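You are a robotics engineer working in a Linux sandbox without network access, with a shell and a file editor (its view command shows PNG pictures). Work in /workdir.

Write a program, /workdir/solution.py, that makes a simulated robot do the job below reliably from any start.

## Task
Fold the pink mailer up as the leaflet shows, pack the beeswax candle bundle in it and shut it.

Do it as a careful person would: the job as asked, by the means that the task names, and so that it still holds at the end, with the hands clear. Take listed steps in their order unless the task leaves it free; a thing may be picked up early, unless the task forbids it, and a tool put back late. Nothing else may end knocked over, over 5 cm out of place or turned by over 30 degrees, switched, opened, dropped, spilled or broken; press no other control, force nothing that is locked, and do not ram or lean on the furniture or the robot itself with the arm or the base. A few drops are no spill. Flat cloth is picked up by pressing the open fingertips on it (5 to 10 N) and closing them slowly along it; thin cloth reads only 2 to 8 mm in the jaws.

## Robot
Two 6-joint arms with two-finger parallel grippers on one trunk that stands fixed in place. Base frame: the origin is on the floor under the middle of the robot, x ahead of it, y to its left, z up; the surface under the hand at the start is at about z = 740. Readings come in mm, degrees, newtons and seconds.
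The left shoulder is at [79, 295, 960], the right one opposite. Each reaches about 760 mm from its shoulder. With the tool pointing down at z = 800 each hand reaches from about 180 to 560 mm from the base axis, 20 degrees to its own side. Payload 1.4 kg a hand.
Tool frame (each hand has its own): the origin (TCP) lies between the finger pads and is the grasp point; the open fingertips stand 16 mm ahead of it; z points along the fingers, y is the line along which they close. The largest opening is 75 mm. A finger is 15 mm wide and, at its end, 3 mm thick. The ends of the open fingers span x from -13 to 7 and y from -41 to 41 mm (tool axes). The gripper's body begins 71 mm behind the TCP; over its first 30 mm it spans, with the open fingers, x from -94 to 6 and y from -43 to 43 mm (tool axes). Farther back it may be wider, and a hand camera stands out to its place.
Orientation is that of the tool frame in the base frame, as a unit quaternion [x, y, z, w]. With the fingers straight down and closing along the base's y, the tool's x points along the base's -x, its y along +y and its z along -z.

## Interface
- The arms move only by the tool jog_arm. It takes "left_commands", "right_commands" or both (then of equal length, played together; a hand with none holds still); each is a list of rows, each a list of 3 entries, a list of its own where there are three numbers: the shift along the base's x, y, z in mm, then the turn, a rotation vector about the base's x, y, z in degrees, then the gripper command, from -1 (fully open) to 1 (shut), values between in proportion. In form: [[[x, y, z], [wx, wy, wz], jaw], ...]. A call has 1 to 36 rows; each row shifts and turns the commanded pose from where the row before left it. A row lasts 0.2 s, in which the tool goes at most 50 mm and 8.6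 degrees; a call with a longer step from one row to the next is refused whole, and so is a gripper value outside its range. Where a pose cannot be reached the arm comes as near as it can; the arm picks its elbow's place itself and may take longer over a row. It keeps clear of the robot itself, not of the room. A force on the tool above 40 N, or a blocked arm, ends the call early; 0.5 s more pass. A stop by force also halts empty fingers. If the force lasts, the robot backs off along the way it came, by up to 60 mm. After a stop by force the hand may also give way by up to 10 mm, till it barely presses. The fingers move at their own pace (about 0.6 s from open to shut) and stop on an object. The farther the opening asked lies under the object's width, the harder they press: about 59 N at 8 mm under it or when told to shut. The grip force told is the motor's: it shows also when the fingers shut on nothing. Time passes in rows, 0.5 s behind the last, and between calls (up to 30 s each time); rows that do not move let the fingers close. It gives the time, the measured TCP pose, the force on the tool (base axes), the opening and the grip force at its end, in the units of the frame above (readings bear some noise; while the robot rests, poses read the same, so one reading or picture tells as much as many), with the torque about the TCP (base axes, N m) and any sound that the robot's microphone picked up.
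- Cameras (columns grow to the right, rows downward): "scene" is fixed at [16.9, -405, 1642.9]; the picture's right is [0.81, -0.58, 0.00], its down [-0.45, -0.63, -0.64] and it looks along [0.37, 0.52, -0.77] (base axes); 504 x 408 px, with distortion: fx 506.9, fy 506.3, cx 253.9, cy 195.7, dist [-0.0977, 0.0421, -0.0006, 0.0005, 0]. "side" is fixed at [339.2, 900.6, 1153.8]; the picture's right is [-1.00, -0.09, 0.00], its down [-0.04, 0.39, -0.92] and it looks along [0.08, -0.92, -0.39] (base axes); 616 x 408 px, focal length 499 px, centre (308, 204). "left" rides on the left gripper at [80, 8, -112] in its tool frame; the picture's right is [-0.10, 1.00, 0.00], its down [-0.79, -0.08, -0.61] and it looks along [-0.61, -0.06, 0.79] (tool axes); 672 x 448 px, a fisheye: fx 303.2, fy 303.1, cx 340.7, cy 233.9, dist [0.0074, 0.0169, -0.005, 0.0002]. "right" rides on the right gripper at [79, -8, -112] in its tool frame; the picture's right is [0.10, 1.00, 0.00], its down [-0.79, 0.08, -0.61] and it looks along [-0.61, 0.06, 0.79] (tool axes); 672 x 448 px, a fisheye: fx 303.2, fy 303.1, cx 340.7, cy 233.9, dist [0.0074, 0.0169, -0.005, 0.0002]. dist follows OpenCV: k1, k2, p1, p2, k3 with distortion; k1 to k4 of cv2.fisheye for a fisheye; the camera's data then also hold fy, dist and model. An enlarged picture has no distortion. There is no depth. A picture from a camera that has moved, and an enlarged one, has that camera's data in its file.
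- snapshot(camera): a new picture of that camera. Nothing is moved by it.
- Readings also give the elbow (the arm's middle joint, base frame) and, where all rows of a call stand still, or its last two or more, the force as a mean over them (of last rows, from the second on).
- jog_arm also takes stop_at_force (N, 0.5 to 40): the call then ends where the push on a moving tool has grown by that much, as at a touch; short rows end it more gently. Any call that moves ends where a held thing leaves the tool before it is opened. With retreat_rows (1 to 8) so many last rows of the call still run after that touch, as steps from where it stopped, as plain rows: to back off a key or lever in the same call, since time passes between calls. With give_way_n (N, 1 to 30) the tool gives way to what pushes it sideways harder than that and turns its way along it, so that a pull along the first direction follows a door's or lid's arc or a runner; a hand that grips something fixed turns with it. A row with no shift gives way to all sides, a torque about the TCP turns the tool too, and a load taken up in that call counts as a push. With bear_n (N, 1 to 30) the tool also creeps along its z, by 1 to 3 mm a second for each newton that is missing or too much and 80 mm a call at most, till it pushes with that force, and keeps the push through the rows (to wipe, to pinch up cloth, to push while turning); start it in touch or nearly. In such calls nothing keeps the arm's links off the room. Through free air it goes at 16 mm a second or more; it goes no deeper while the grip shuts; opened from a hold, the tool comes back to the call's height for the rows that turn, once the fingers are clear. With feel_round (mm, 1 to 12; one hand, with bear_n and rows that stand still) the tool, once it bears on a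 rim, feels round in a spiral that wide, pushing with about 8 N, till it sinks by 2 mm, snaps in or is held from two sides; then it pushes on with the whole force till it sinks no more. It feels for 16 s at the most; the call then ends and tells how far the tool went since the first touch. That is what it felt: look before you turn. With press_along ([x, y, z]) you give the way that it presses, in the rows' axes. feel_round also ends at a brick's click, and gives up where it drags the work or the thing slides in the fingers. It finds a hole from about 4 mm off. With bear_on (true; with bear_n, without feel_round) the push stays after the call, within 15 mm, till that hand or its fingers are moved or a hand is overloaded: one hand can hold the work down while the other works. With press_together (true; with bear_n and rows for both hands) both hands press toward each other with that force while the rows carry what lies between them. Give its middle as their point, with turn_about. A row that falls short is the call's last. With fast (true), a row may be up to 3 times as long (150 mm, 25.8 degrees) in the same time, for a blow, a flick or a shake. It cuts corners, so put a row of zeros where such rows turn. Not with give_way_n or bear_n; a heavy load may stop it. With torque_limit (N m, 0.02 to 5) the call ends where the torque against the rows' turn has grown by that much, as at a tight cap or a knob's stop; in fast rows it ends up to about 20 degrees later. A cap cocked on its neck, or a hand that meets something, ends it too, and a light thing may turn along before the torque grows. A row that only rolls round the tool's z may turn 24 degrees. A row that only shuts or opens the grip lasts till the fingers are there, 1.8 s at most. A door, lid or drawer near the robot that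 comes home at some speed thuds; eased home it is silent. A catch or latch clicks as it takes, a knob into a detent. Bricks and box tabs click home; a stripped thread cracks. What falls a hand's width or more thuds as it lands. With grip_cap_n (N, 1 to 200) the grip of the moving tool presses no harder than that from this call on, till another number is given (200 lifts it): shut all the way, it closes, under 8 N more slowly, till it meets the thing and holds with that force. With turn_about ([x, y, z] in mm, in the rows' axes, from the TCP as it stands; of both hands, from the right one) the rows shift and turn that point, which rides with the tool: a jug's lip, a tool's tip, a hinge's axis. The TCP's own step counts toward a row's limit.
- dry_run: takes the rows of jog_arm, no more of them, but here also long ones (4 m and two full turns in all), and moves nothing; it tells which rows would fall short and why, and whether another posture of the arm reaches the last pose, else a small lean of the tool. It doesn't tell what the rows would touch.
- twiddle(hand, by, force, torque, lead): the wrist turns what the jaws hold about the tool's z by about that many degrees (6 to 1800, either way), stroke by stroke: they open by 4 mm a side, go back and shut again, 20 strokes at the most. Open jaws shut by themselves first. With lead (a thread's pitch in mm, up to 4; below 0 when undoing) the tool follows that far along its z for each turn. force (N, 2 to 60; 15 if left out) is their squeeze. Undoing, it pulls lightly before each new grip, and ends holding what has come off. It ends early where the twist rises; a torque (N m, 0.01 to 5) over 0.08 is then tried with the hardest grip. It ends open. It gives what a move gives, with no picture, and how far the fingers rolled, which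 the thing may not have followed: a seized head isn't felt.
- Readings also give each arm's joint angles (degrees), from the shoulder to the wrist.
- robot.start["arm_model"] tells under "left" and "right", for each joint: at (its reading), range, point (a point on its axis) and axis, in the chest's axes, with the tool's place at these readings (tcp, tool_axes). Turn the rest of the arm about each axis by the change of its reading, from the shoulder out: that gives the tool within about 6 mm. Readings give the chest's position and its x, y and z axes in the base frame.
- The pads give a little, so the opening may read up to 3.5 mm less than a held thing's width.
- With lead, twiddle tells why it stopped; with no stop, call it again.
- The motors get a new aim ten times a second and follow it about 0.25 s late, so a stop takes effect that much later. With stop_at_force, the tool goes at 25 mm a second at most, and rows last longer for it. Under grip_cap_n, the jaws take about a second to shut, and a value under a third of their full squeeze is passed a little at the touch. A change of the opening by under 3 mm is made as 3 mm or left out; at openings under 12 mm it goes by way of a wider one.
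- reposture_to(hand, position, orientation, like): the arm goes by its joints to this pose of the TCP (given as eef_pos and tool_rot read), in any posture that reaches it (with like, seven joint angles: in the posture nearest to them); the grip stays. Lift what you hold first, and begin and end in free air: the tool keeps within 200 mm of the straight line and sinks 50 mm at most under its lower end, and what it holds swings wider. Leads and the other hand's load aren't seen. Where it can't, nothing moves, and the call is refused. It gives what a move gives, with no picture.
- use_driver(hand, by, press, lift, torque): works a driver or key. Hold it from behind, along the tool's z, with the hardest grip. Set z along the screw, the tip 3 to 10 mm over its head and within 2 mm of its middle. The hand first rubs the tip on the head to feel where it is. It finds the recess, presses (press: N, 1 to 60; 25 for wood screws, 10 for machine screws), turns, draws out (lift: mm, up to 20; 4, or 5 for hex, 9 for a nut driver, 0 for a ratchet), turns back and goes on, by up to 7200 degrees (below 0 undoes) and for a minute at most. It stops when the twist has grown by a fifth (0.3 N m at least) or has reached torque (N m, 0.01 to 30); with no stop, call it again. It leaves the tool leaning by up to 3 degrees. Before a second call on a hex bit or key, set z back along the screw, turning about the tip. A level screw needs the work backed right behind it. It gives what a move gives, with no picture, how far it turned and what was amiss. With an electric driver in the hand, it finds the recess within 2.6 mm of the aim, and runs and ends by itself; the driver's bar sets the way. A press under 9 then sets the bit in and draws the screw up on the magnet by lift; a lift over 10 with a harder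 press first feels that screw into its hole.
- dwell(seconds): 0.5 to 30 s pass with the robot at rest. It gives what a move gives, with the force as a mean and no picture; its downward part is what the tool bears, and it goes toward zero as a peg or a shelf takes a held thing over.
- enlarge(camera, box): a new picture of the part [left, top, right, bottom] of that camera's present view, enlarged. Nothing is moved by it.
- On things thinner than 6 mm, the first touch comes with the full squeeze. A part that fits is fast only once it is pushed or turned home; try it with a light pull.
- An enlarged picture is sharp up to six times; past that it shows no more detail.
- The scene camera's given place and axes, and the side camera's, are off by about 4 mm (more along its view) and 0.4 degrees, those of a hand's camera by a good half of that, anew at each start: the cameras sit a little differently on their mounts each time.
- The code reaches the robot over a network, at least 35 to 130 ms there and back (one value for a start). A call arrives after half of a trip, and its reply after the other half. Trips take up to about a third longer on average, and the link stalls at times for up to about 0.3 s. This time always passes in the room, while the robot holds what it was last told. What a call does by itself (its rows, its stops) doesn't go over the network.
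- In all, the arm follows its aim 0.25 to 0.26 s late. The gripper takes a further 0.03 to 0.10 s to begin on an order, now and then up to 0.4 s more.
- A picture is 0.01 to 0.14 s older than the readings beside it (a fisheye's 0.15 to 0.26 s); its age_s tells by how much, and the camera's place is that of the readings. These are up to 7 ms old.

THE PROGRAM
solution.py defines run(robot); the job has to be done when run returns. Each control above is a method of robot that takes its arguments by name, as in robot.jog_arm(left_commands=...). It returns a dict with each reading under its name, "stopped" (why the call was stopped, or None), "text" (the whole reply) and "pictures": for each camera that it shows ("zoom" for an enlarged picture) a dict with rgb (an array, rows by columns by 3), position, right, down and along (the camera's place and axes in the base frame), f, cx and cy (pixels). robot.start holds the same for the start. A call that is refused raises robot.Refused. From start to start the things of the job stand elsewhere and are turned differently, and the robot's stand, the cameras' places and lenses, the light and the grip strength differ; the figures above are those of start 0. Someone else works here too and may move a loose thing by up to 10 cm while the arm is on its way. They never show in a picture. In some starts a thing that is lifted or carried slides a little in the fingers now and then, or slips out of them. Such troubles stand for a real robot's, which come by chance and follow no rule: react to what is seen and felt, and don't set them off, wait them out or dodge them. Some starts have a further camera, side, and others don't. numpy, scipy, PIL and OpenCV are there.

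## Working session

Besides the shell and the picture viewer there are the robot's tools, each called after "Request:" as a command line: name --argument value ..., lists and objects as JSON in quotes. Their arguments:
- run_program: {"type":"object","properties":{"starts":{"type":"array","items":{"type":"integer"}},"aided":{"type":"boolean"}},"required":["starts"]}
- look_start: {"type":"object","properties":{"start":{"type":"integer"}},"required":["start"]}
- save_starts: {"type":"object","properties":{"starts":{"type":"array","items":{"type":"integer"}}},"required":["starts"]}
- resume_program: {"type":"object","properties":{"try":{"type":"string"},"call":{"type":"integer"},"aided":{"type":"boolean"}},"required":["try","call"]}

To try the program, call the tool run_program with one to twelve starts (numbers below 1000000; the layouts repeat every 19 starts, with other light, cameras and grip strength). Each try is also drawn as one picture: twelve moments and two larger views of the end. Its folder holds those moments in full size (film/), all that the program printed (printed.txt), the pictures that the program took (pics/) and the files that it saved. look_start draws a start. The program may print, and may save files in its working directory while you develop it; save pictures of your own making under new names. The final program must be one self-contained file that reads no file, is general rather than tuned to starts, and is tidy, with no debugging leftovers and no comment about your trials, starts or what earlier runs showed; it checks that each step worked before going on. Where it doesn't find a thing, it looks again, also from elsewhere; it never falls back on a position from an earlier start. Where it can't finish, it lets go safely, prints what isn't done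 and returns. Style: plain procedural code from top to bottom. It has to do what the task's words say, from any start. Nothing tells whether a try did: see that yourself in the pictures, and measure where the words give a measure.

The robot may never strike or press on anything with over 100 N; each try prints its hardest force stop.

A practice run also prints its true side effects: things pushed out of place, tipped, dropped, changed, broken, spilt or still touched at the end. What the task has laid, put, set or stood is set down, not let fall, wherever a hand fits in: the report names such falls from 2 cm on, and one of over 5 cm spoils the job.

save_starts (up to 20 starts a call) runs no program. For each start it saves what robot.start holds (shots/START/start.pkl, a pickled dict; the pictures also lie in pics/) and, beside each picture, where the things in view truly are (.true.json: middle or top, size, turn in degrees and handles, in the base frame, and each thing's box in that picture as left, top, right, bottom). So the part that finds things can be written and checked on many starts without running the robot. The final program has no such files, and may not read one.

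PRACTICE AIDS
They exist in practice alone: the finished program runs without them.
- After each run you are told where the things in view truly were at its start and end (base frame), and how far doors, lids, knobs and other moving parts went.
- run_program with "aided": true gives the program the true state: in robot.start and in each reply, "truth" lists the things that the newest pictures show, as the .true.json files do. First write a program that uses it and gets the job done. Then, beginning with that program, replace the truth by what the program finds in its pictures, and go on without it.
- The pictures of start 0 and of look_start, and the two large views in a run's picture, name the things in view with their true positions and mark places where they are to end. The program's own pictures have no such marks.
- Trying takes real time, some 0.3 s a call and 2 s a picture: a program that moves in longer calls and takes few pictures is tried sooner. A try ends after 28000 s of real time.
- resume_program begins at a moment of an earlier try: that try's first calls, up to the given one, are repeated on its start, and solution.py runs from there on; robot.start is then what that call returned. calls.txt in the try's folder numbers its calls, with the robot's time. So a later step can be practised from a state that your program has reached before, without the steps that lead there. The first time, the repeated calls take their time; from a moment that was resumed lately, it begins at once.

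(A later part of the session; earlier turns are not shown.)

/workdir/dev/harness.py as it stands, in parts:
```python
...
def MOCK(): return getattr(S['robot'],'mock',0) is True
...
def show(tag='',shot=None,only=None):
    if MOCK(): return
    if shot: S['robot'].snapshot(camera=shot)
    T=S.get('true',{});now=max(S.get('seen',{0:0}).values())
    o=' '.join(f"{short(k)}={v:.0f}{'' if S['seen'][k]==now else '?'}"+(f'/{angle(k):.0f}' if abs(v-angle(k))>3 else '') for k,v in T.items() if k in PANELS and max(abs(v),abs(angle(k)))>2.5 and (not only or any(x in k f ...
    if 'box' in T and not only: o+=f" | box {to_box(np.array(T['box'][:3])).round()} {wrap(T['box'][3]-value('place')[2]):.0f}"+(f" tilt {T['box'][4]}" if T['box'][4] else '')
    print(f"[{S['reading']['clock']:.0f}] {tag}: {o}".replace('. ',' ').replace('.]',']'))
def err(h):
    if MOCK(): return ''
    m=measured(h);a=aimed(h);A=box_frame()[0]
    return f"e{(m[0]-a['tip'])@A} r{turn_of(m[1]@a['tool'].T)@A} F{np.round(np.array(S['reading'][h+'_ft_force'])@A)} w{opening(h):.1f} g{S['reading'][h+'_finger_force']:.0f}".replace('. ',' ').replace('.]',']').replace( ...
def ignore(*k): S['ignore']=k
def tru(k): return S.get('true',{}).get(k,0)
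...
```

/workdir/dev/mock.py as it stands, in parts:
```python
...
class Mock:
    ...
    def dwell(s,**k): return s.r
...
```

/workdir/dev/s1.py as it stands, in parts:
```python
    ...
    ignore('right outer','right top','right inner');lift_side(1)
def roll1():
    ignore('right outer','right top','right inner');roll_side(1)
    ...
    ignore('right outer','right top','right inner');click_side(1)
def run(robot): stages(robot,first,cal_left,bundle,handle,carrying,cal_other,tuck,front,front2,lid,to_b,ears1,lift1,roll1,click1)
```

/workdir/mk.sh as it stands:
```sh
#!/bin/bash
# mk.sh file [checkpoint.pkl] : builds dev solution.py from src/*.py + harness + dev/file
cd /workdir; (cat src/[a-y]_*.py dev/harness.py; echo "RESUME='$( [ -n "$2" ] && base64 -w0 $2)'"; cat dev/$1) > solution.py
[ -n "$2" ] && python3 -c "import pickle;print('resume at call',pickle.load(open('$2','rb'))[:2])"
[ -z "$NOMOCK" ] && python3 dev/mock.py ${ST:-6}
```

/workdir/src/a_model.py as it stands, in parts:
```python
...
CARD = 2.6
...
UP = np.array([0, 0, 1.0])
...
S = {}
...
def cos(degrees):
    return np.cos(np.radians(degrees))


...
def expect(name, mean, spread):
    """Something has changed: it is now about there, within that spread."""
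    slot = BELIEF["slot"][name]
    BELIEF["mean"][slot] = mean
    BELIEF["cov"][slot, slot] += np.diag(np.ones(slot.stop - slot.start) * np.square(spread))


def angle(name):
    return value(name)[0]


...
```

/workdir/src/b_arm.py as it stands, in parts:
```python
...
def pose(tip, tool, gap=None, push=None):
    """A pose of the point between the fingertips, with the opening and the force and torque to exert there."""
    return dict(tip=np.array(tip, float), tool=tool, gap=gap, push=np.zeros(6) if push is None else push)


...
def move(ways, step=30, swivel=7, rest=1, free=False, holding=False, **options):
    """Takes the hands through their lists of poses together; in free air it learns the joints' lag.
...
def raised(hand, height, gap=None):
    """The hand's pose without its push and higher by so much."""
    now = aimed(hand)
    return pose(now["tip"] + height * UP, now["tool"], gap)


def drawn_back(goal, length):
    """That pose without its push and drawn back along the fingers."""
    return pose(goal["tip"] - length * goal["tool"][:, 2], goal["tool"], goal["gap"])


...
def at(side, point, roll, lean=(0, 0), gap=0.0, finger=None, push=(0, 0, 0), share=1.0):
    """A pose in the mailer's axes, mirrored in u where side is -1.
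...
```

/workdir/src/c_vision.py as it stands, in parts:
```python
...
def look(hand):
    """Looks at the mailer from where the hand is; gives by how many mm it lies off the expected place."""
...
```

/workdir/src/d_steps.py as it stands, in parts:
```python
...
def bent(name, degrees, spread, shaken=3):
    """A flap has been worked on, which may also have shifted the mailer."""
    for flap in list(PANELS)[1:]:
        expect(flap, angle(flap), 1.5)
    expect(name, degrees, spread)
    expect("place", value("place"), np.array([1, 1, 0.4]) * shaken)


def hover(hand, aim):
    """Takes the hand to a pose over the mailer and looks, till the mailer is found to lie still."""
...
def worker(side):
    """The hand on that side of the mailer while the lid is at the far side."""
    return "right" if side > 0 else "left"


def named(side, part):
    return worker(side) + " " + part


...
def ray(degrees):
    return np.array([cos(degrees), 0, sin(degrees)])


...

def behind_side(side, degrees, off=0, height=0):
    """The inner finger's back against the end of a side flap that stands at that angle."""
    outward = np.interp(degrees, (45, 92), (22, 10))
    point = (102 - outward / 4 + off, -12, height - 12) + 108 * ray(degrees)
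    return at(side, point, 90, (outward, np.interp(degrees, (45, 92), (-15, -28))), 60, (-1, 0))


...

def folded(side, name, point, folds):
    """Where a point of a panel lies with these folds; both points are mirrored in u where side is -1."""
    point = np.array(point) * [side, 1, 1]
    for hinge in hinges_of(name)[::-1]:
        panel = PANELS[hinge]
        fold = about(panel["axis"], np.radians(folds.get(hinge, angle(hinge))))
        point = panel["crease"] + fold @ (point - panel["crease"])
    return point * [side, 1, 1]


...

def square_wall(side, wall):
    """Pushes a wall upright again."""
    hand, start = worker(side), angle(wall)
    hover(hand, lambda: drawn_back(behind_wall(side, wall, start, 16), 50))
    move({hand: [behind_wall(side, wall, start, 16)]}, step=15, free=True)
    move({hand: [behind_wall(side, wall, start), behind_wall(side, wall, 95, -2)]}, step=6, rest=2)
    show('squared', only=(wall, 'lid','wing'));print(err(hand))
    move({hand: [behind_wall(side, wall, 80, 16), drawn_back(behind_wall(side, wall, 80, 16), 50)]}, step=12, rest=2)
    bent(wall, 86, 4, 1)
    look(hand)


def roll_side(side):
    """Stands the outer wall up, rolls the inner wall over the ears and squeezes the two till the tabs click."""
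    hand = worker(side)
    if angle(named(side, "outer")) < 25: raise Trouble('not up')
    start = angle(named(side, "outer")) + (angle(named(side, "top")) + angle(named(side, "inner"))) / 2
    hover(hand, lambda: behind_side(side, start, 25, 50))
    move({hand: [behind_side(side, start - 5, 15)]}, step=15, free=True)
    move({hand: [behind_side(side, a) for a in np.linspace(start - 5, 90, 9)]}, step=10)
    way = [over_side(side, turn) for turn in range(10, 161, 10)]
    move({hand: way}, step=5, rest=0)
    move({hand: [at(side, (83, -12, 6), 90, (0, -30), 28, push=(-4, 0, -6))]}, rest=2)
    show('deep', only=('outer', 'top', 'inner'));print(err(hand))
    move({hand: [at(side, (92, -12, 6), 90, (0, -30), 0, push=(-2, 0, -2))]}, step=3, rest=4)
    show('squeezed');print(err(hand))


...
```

View /workdir/m.png

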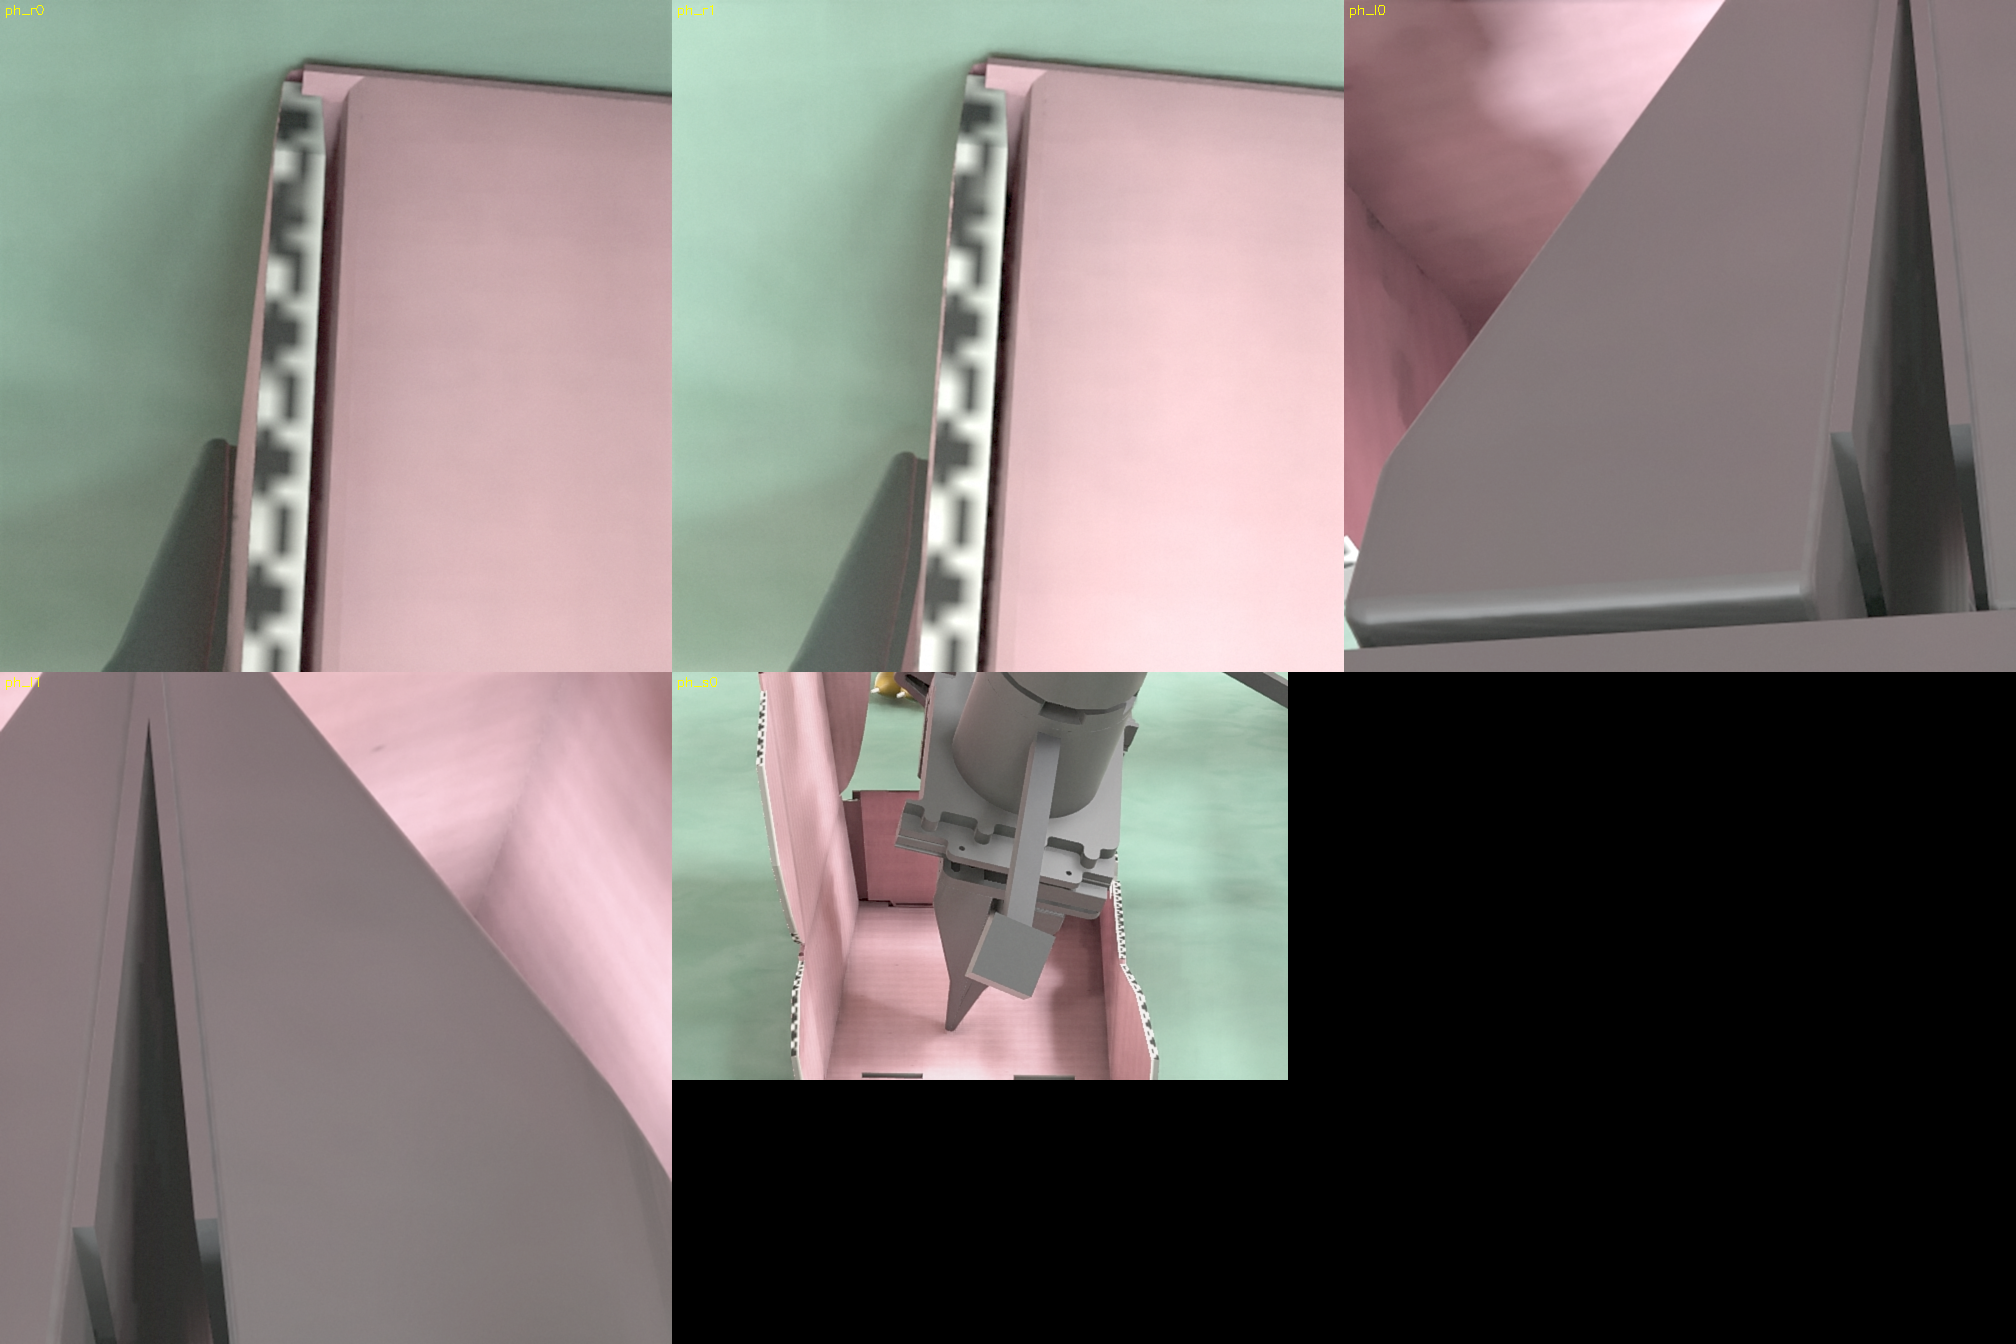

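```bash
cd /workdir; cat > /tmp/x.py <<'E'
def click1():
    hand='right';side=1;ignore('right outer','right top','right inner','right front ear');O=('outer', 'top', 'inner')
    def P(z,gap,push): return at(side, (91, -12, z), 90, (0, -26), gap, push=(-2, 0, push))
    for cap in (5,9):
        move({hand: [P(6,13,0)]}, rest=2);move({hand: [P(22,13,0)]}, step=4, rest=2)
        show('up', only=O);print(err(hand))
        move({hand: [P(22,0,0)]}, rest=6, grip_cap_n=cap)
        show('shut', only=O);print(err(hand))
        move({hand: [P(22,0,-8),P(8,0,-cap*1.6)]}, step=2, rest=3)
        show(cap, only=O);print(err(hand))
    move({hand: [P(10,14,0)]}, rest=3,grip_cap_n=200)
    show('open', only=O);print(err(hand))
    move({hand: [P(10,30,0)]}, rest=3)
    move({hand: [at(side, (92, -15, 65), 90, (5, -30), 36), at(side, (110, -15, 120), 90, (10, -25), 36)]}, step=15, rest=2)
    show('free', only=O)
    if tru('right outer')>80 or MOCK():
        for part in ("outer", "top", "inner", "front ear", "back ear"): expect(named(side, part), 90, 3)
        hover(hand,lambda:at(side,(92,-15,100),0,(15,-15)))
        move({hand:[at(side,(92,-15,62),0,(15,-15))]},step=7,free=True)
        for f in (5,10,16,22):
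            move({hand:[at(side,(92,-15,54),0,(15,-15),push=(0,0,-f))]},step=3,rest=2)
            show(f, only=O);print(err(hand))
        move({hand:[raised(hand,1),raised(hand,50)]},rest=4)
E
cat dev/s1.py /tmp/x.py > dev/s2.py; ./mk.sh s2.py runs/073_start6/ck_roll1.pkl
```

```text
resume at call (236, 'roll1')
mock ok 508
click1: hands 40 [378 47 742][364 -87 746]; r joint 6 J6[ 92 -15 54]
```

Request:
resume_program --try "073_start6" --call 236 --aided true

```text
start 6: the program ran to its end; ended at 495 s after 11 calls; force stops 0; side effects: mailer is still touched; picture: runs/075_start6/film.png
truly, at the start (base frame, mm): pink mailer middle [323.0, 268.0, 741.0], turned -90.0 degrees; beeswax candle bundle middle [485.0, -208.0, 757.0], turned -54.0 degrees; pink mailer inside top [327.0, 268.0, 743.0], turned -90.0 degrees; pink mailer front wall middle [244.0, 267.0, 741.0], turned to 0.0 degrees (shut 90.0, open 0.0); pink mailer left front ear middle [244.0, 383.0, 741.0], turned to -0.0 degrees (shut 90.0, open 0.0); pink mailer left outer wall middle [322.0, 389.0, 741.0], turned to -0.0 degrees (shut 90.0, open 0.0); pink mailer back wall middle [403.0, 268.0, 741.0], turned to -0.0 degrees (shut 90.0, open 0.0); pink mailer right front ear middle [246.0, 151.0, 741.0], turned to -0.0 degrees (shut 90.0, open 0.0); pink mailer left wall top middle [322.0, 418.0, 741.0], turned to 0.0 degrees (shut 90.0, open 0.0); pink mailer right outer wall middle [324.0, 146.0, 741.0], turned to -0.0 degrees (shut 90.0, open 0.0); pink mailer left back ear middle [400.0, 384.0, 741.0], turned to 0.0 degrees (shut 90.0, open 0.0); pink mailer left inner wall middle [322.0, 446.0, 741.0], turned to 0.0 degrees (shut 90.0, open 0.0); pink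 mailer right wall top middle [324.0, 117.0, 741.0], turned to 0.0 degrees (shut 90.0, open 0.0); pink mailer right back ear middle [402.0, 152.0, 741.0], turned to 0.0 degrees (shut 90.0, open 0.0); pink mailer right inner wall middle [324.0, 89.0, 741.0], turned to 0.0 degrees (shut 90.0, open 0.0); pink mailer lid middle [481.0, 269.0, 741.0], turned to -0.0 degrees (shut 90.0, open 0.0)
truly, at the end (base frame, mm): pink mailer middle [377.0, 1.0, 741.0], turned -89.0 degrees; beeswax candle bundle middle [398.0, -467.0, 757.0], turned 63.0 degrees; pink mailer inside top [381.0, 1.0, 743.0], turned -89.0 degrees; pink mailer left outer wall middle [376.0, 123.0, 742.0], turned to 0.5 degrees (shut 90.0, open 0.0); pink mailer back wall middle [436.0, 2.0, 767.0], turned to 80.8 degrees (shut 90.0, open 0.0); pink mailer front wall middle [322.0, 1.0, 767.0], turned to 87.4 degrees (shut 90.0, open 0.0); pink mailer right inner wall middle [378.0, -102.0, 797.0], turned to 67.1 degrees (shut 90.0, open 0.0); pink mailer left back ear middle [434.0, 118.0, 765.0], turned to -0.8 degrees (shut 90.0, open 0.0); pink mailer left front ear middle [316.0, 116.0, 765.0], turned to -12.8 degrees (shut 90.0, open 0.0); pink mailer right lid wing middle [441.0, -99.0, 846.0], turned to 24.4 degrees (shut 90.0, open 0.0); pink mailer right wall top middle [379.0, -126.0, 785.0], turned to 42.2 degrees (shut 90.0, open 0.0); pink mailer left wall top middle [376.0, 152.0, 742.0], turned to 0.1 degrees (shut 90.0, open 0.0); pink mailer right front ear middle [347.0, -92.0, 767.0], turned to 88.6 degrees (shut 90.0, open 0.0); pink mailer right outer wall middle [379.0, -110.0, 762.0], turned to 52.0 degrees (shut 90.0, open 0.0); pink mailer lid middle [447.0, 2.0, 844.0],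 turned to 0.8 degrees (shut 90.0, open 0.0); pink mailer left lid wing middle [446.0, 105.0, 845.0], turned to 1.1 degrees (shut 90.0, open 0.0)
truly, parts that move: pink mailer front wall turns from 90 (shut) to 0 (open) degrees: 0 at the start, 0 to 87.6 on the way, 87.4 at the end; pink mailer left front ear turns from 90 (shut) to 0 (open) degrees: -0 at the start, -12.8 to -0 on the way, -12.8 at the end; pink mailer left outer wall turns from 90 (shut) to 0 (open) degrees: -0 at the start, -0 to 0.6 on the way, 0.5 at the end; pink mailer back wall turns from 90 (shut) to 0 (open) degrees: -0 at the start, -0 to 82.3 on the way, 80.8 at the end; pink mailer right front ear turns from 90 (shut) to 0 (open) degrees: -0 at the start, -0 to 89.8 on the way, 88.6 at the end; pink mailer left wall top turns from 90 (shut) to 0 (open) degrees: 0 at the start, 0 to 0.1 on the way, 0.1 at the end; pink mailer right outer wall turns from 90 (shut) to 0 (open) degrees: -0 at the start, -0 to 90.4 on the way, 52 at the end; pink mailer left back ear turns from 90 (shut) to 0 (open) degrees: 0 at the start, -0.8 to 0 on the way, -0.8 at the end
[474] up: ro=90/35 rt=67/8 ri=109/2
e[-2.6 -3.4 -4.3] r[-0.7 0.9 0.4] F[ 1 0 -6] w11.8 g1
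[476] shut: ro=90/35 rt=68/8 ri=112/2
e[-2 -3.7 -4.1] r[-0.8 0.7 0.3] F[ 2 -1 -2] w9.1 g10
[480] 5: ro=90/35 rt=69/8 ri=111/2
e[-1.3 -4.5 7.8] r[-1  0.5 0.4] F[ 3 -3 21] w8.6 g36
[483] up: ro=90/35 rt=65/8 ri=110/2
e[-3.1 -5.8 -4 ] r[-1.4 1  0.7] F[ 1 1 -6] w13.0 g2
[486] shut: ro=90/35 rt=67/8 ri=113/2
e[-1.6 -5.1 -2.7] r[-1.3 0.7 0.4] F[ 1 1 -2] w8.4 g41
[489] 9: ro=90/35 rt=67/8 ri=113/2
e[ 0.2 -7.4 8 ] r[-1.7 0.3 0.5] F[ 3 -3 29] w8.4 g41
[491] open: ro=90/35 rt=67/8 ri=108/2
e[-3.5 -8.4 -3.8] r[-1.9 1  1 ] F[-1 1 2] w14.4 g1
[495] free: ro=52/35 rt=42/8 ri=67/2
[495] end: fr=87 lfe=-13 ba=81 rfe=89 ro=52/35 rt=42/8 rbe=89? ri=67/2 rw=24 tu=4? | box [3 2 1] 0
== click1 call 247
```

```bash
cd /workdir; python3 - <<'E'
s=open('/tmp/x.py').read()
a=s.index("    for cap in (5,9):");b=s.index("    move({hand: [P(10,14,0)]}")
s=s[:a]+'''    for gap,f in ((9,8),(8,14),(7,20)):
        move({hand: [P(6,13,0)]}, rest=2);move({hand: [P(28,13,0)]}, step=4, rest=2)
        move({hand: [P(28,gap,0)]}, rest=4)
        show('shut', only=O);print(err(hand))
        move({hand: [P(28,gap,-f),P(12,gap,-f)]}, step=2, rest=3)
        show(gap, only=O);print(err(hand))
'''+s[b:]
open('/tmp/x.py','w').write(s)
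E
cat dev/s1.py /tmp/x.py > dev/s2.py; ./mk.sh s2.py runs/073_start6/ck_roll1.pkl
```

```text
resume at call (236, 'roll1')
mock ok 518
click1: hands 40 [378 47 742][364 -87 746]; r beam 24 [ 91 -12 12]; r joint 6 J6[ 92 -15 54]
```

Request:
resume_program --try "073_start6" --call 236 --aided true

```text
start 6: the program ran to its end; ended at 494 s after 11 calls; force stops 1, the hardest at 40 N; side effects: mailer is still touched; mailer right inner is still touched; picture: runs/076_start6/film.png
truly, at the start (base frame, mm): pink mailer middle [323.0, 268.0, 741.0], turned -90.0 degrees; beeswax candle bundle middle [485.0, -208.0, 757.0], turned -54.0 degrees; pink mailer inside top [327.0, 268.0, 743.0], turned -90.0 degrees; pink mailer front wall middle [244.0, 267.0, 741.0], turned to 0.0 degrees (shut 90.0, open 0.0); pink mailer left front ear middle [244.0, 383.0, 741.0], turned to -0.0 degrees (shut 90.0, open 0.0); pink mailer left outer wall middle [322.0, 389.0, 741.0], turned to -0.0 degrees (shut 90.0, open 0.0); pink mailer back wall middle [403.0, 268.0, 741.0], turned to -0.0 degrees (shut 90.0, open 0.0); pink mailer right front ear middle [246.0, 151.0, 741.0], turned to -0.0 degrees (shut 90.0, open 0.0); pink mailer left wall top middle [322.0, 418.0, 741.0], turned to 0.0 degrees (shut 90.0, open 0.0); pink mailer right outer wall middle [324.0, 146.0, 741.0], turned to -0.0 degrees (shut 90.0, open 0.0); pink mailer left back ear middle [400.0, 384.0, 741.0], turned to 0.0 degrees (shut 90.0, open 0.0); pink mailer left inner wall middle [322.0, 446.0, 741.0], turned to 0.0 degrees (shut 90.0, open 0.0); pink mailer right wall top middle [324.0, 117.0, 741.0], turned to 0.0 degrees (shut 90.0, open 0.0); pink mailer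 right back ear middle [402.0, 152.0, 741.0], turned to 0.0 degrees (shut 90.0, open 0.0); pink mailer right inner wall middle [324.0, 89.0, 741.0], turned to 0.0 degrees (shut 90.0, open 0.0); pink mailer lid middle [481.0, 269.0, 741.0], turned to -0.0 degrees (shut 90.0, open 0.0)
truly, at the end (base frame, mm): pink mailer middle [378.0, 1.0, 741.0], turned -90.0 degrees; beeswax candle bundle middle [398.0, -467.0, 757.0], turned 63.0 degrees; pink mailer inside top [382.0, 1.0, 743.0], turned -90.0 degrees; pink mailer right front ear middle [347.0, -92.0, 767.0], turned to 89.5 degrees (shut 90.0, open 0.0); pink mailer right outer wall middle [378.0, -95.0, 767.0], turned to 90.0 degrees (shut 90.0, open 0.0); pink mailer right inner wall middle [378.0, -88.0, 770.0], turned to 110.5 degrees (shut 90.0, open 0.0); pink mailer right wall top middle [378.0, -91.0, 794.0], turned to 69.5 degrees (shut 90.0, open 0.0); pink mailer right back ear middle [412.0, -91.0, 769.0], turned to 89.5 degrees (shut 90.0, open 0.0); pink mailer back wall middle [436.0, 1.0, 767.0], turned to 82.3 degrees (shut 90.0, open 0.0); pink mailer left outer wall middle [378.0, 123.0, 742.0], turned to 0.8 degrees (shut 90.0, open 0.0); pink mailer front wall middle [323.0, 1.0, 767.0], turned to 86.7 degrees (shut 90.0, open 0.0); pink mailer left back ear middle [435.0, 117.0, 765.0], turned to -0.8 degrees (shut 90.0, open 0.0); pink mailer left front ear middle [317.0, 116.0, 765.0], turned to -12.8 degrees (shut 90.0, open 0.0); pink mailer left wall top middle [377.0, 151.0, 742.0], turned to 0.1 degrees (shut 90.0, open 0.0); pink mailer lid middle [445.0, 1.0, 844.0], turned to 0.7 degrees (shut 90.0, open 0.0); pink mailer left lid wing middle [445.0, 104.0, 845.0], turned to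 1.1 degrees (shut 90.0, open 0.0)
truly, parts that move: pink mailer front wall turns from 90 (shut) to 0 (open) degrees: 0 at the start, 0 to 87.6 on the way, 86.7 at the end; pink mailer left front ear turns from 90 (shut) to 0 (open) degrees: -0 at the start, -12.8 to -0 on the way, -12.8 at the end; pink mailer left outer wall turns from 90 (shut) to 0 (open) degrees: -0 at the start, -0 to 0.8 on the way, 0.8 at the end; pink mailer back wall turns from 90 (shut) to 0 (open) degrees: -0 at the start, -0 to 82.5 on the way, 82.3 at the end; pink mailer right front ear turns from 90 (shut) to 0 (open) degrees: -0 at the start, -0 to 90 on the way, 89.5 at the end; pink mailer left wall top turns from 90 (shut) to 0 (open) degrees: 0 at the start, 0 to 0.1 on the way, 0.1 at the end; pink mailer right outer wall turns from 90 (shut) to 0 (open) degrees: -0 at the start, -0 to 90.5 on the way, 90 at the end; pink mailer left back ear turns from 90 (shut) to 0 (open) degrees: 0 at the start, -0.8 to 0 on the way, -0.8 at the end
  !! 476.8 ['stopped in row 5 (right hand): the held thing left the tool; the commanded pose is now the measured one']
[479] shut: ro=90/35 rt=67/8 ri=112/2
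e[-1.3 -2.9 -2.1] r[-0.8 0.5 0.3] F[ 3 -0 -7] w9.1 g6
[483] 9: ro=90/35 rt=71/8 ri=109/2
e[-0.1 -3 -0.2] r[-0.8 -0  0.1] F[ 2 -1 11] w9.4 g7
[488] shut: ro=90/35 rt=66/8 ri=114/2
e[-1.6 -2.2 -4.1] r[-0.7 0.3 0.1] F[ 2 0 -2] w8.9 g12
[492] 8: ro=90/35 rt=70/8 ri=110/2
e[ 0.1 -3.2 1.9] r[-0.8 -0.1 0.2] F[ 3 -3 20] w9.1 g14
  !! 493.8 ['stopped in row 5 (left hand): the force on the tool passed its limit at 40 N (the readings are from after the stop); the commanded pose is now the measured one']
TROUBLE a move ended early: stopped in row 5 (left hand): the force on the tool passed its limit at 40 N (the readings are from after the stop); the commanded pose is now the measured one
[494] end: fr=87 lfe=-13 ba=82 rfe=90 ro=90/35 rt=70/8 rbe=90/86 ri=110/2 rw=24? tu=4? | box [3 3 1] -1
```

```bash
cd /workdir
python3 - <<'E'
p='src/d_steps.py';s=open(p).read()
a=s.index('def behind_side');b=s.index('def square_wall') if s.index('def square_wall')<s.index('def folded') else s.index('def folded')
s=s[:a]+s[b:]
a=s.index('def roll_side')
s=s[:a]+'''def on_side(side, outer, turn, radius, off=0, push=(0, 0, 0)):
    """Shut fingertips on the outside of a side flap whose outer wall stands at that angle and whose end is turned in."""
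    way = outer + turn
    point = (95.7, -10, CARD / 2) + 51 * ray(outer) + radius * ray(way) + (4 + off) * ray(way - 90)
    return at(side, point, 90, (np.interp(way, (40, 110), (45, 28)), -15), push=push)


def crease_top(side):
    """Stands the side flap up, turns its end in over the ears and presses it outward and down, far past square."""
    hand, start = worker(side), angle(named(side, "outer"))
    turn = angle(named(side, "top")) + angle(named(side, "inner"))
    hover(hand, lambda: pose(on_side(side, start, turn, 45, 25)["tip"] + 40 * UP, on_side(side, start, turn, 45)["tool"], 0))
    move({hand: [on_side(side, start, turn, 42, 18)]}, step=15, free=True)
    way = [on_side(side, a, turn, 42) for a in np.linspace(start, 90, 7)]
    way += [on_side(side, 90, a, 40, push=-2.5 * ray(a)) for a in np.linspace(turn + 10, 85, 8)]
    move({hand: way}, step=6)
    show('over', only=('front','back','outer', 'top', 'inner'));print(err(hand))
    for outer, turn, radius, push in ((70, 100, 34, (2, 0, -4)), (50, 110, 28, (3, 0, -5)), (30, 120, 25, (3, 0, -6)), (10, 140, 25, (2, 0, -7))):
        move({hand: [on_side(side, outer, turn, radius, push=push)]}, step=5)
        show(outer, only=('front','back','outer', 'top', 'inner'));print(err(hand))
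    S["robot"].dwell(seconds=4)
    move({hand: [on_side(side, 20, 110, 30), on_side(side, 35, 80, 35), on_side(side, 40, 70, 45, 20)]}, step=8)
    move({hand: [raised(hand, 40)]}, rest=2)
    bent(named(side, "outer"), 38, 8, 1)
    expect(named(side, "top"), 78, 10)
    look(hand)


def round_side(side, outer, off=0):
    """The outer fingertip behind an outer wall at that angle, the inner one over the turned-in end."""
    point = (95.7, -12, CARD / 2) + np.interp(outer, (40, 90), (45, 38)) * ray(outer) + (1.3 + off) * ray(outer - 90)
    lean = (np.interp(outer, (40, 90), (45, 24)), np.interp(outer, (40, 90), (-12, -28)))
    return at(side, point, 90, lean, 49, (1, 0), (min(45 - outer, 0) / 11, 0, 0))


def over_side(side, turn):
    """The inner fingertip on the inner wall, rolled over by that angle; the outer one backs the outer wall."""
    point = (96, -12, 56) + 7 * ray(92 + turn / 2) + np.interp(turn, (110, 160), (37, 51)) * ray(90 + turn)
    lean = (np.interp(turn, (100, 165), (20, 3)), -28)
    return at(side, point, 90, lean, (97 - point[0]) / cos(lean[0]), (-1, 0), (-4, 0, -5))


def roll_side(side):
    """Stands the outer wall up, rolls the inner wall over the ears and squeezes the two till the tabs sink."""
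    hand, start = worker(side), angle(named(side, "outer"))
    O=('front','back','outer', 'top', 'inner')
    hover(hand, lambda: drawn_back(round_side(side, start, 8), 60))
    move({hand: [round_side(side, start, 8)]}, step=10, free=True)
    show('round', only=O);print(err(hand))
    move({hand: [round_side(side, a) for a in np.linspace(start, 90, 7)]}, step=5)
    show('up', only=O);print(err(hand))
    move({hand: [over_side(side, turn) for turn in range(100, 161, 10)]}, step=5, rest=0)
    move({hand: [at(side, (83, -12, 6), 90, (0, -28), 28, push=(-4, 0, -6))]}, rest=2)
    show('deep', only=O);print(err(hand))
    move({hand: [at(side, (92, -12, 7), 90, (0, -28), 4, push=(-2, 0, 0))]}, step=3, rest=4)
    show('squeezed', only=O);print(err(hand))


def click_side(side):
    hand = worker(side);O=('outer', 'top', 'inner')
    for gap in (10, 14, 30):
        move({hand: [at(side, (92, -12, 7), 90, (0, -28), gap, push=(-2, 0, 0))]}, rest=6)
        show(gap, only=O);print(err(hand))
    move({hand: [at(side, (92, -15, 65), 90, (5, -28), 36), at(side, (110, -15, 120), 90, (10, -25), 36)]}, step=15, rest=2)
    show('free', only=O)
    if tru('right outer')>80 or MOCK():
        for part in ("outer", "top", "inner", "front ear", "back ear"): expect(named(side, part), 90, 3)
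        hover(hand,lambda:at(side,(92,-15,100),20,(15,-15)))
        move({hand:[at(side,(92,-15,62),20,(15,-15))]},step=7,free=True)
        for f in (5,10,16,22):
            move({hand:[at(side,(92,-15,54),20,(15,-15),push=(0,0,-f))]},step=3,rest=2)
            show(f, only=O);print(err(hand))
        move({hand:[raised(hand,1),raised(hand,50)]},rest=4)
'''
open(p,'w').write(s)
p='dev/s1.py';s=open(p).read()
s=s.replace("def roll1():","def top1():\n    ignore('right outer','right top','right inner');crease_top(1)\ndef roll1():").replace("lift1,roll1","lift1,top1,roll1")
open(p,'w').write(s)
E
./mk.sh s1.py runs/070_start6/ck_lift1.pkl
```

```text
resume at call (229, 'lift1')
mock ok 513
top1: r right wing 0 tip[ 62 -10 75]@[116 60 139]
roll1: r right front ear 0 tip[ 85 -12  6]@[93 -6 24]; r right wing 5 tip[ 98 -14 51]@[124 51 139]; hands 31 [378 47 742][364 -79 746]
click1: hands 41 [378 47 742][364 -88 747]; r right front ear 2 tip[ 92 -12  7]@[97 -5 31]
```

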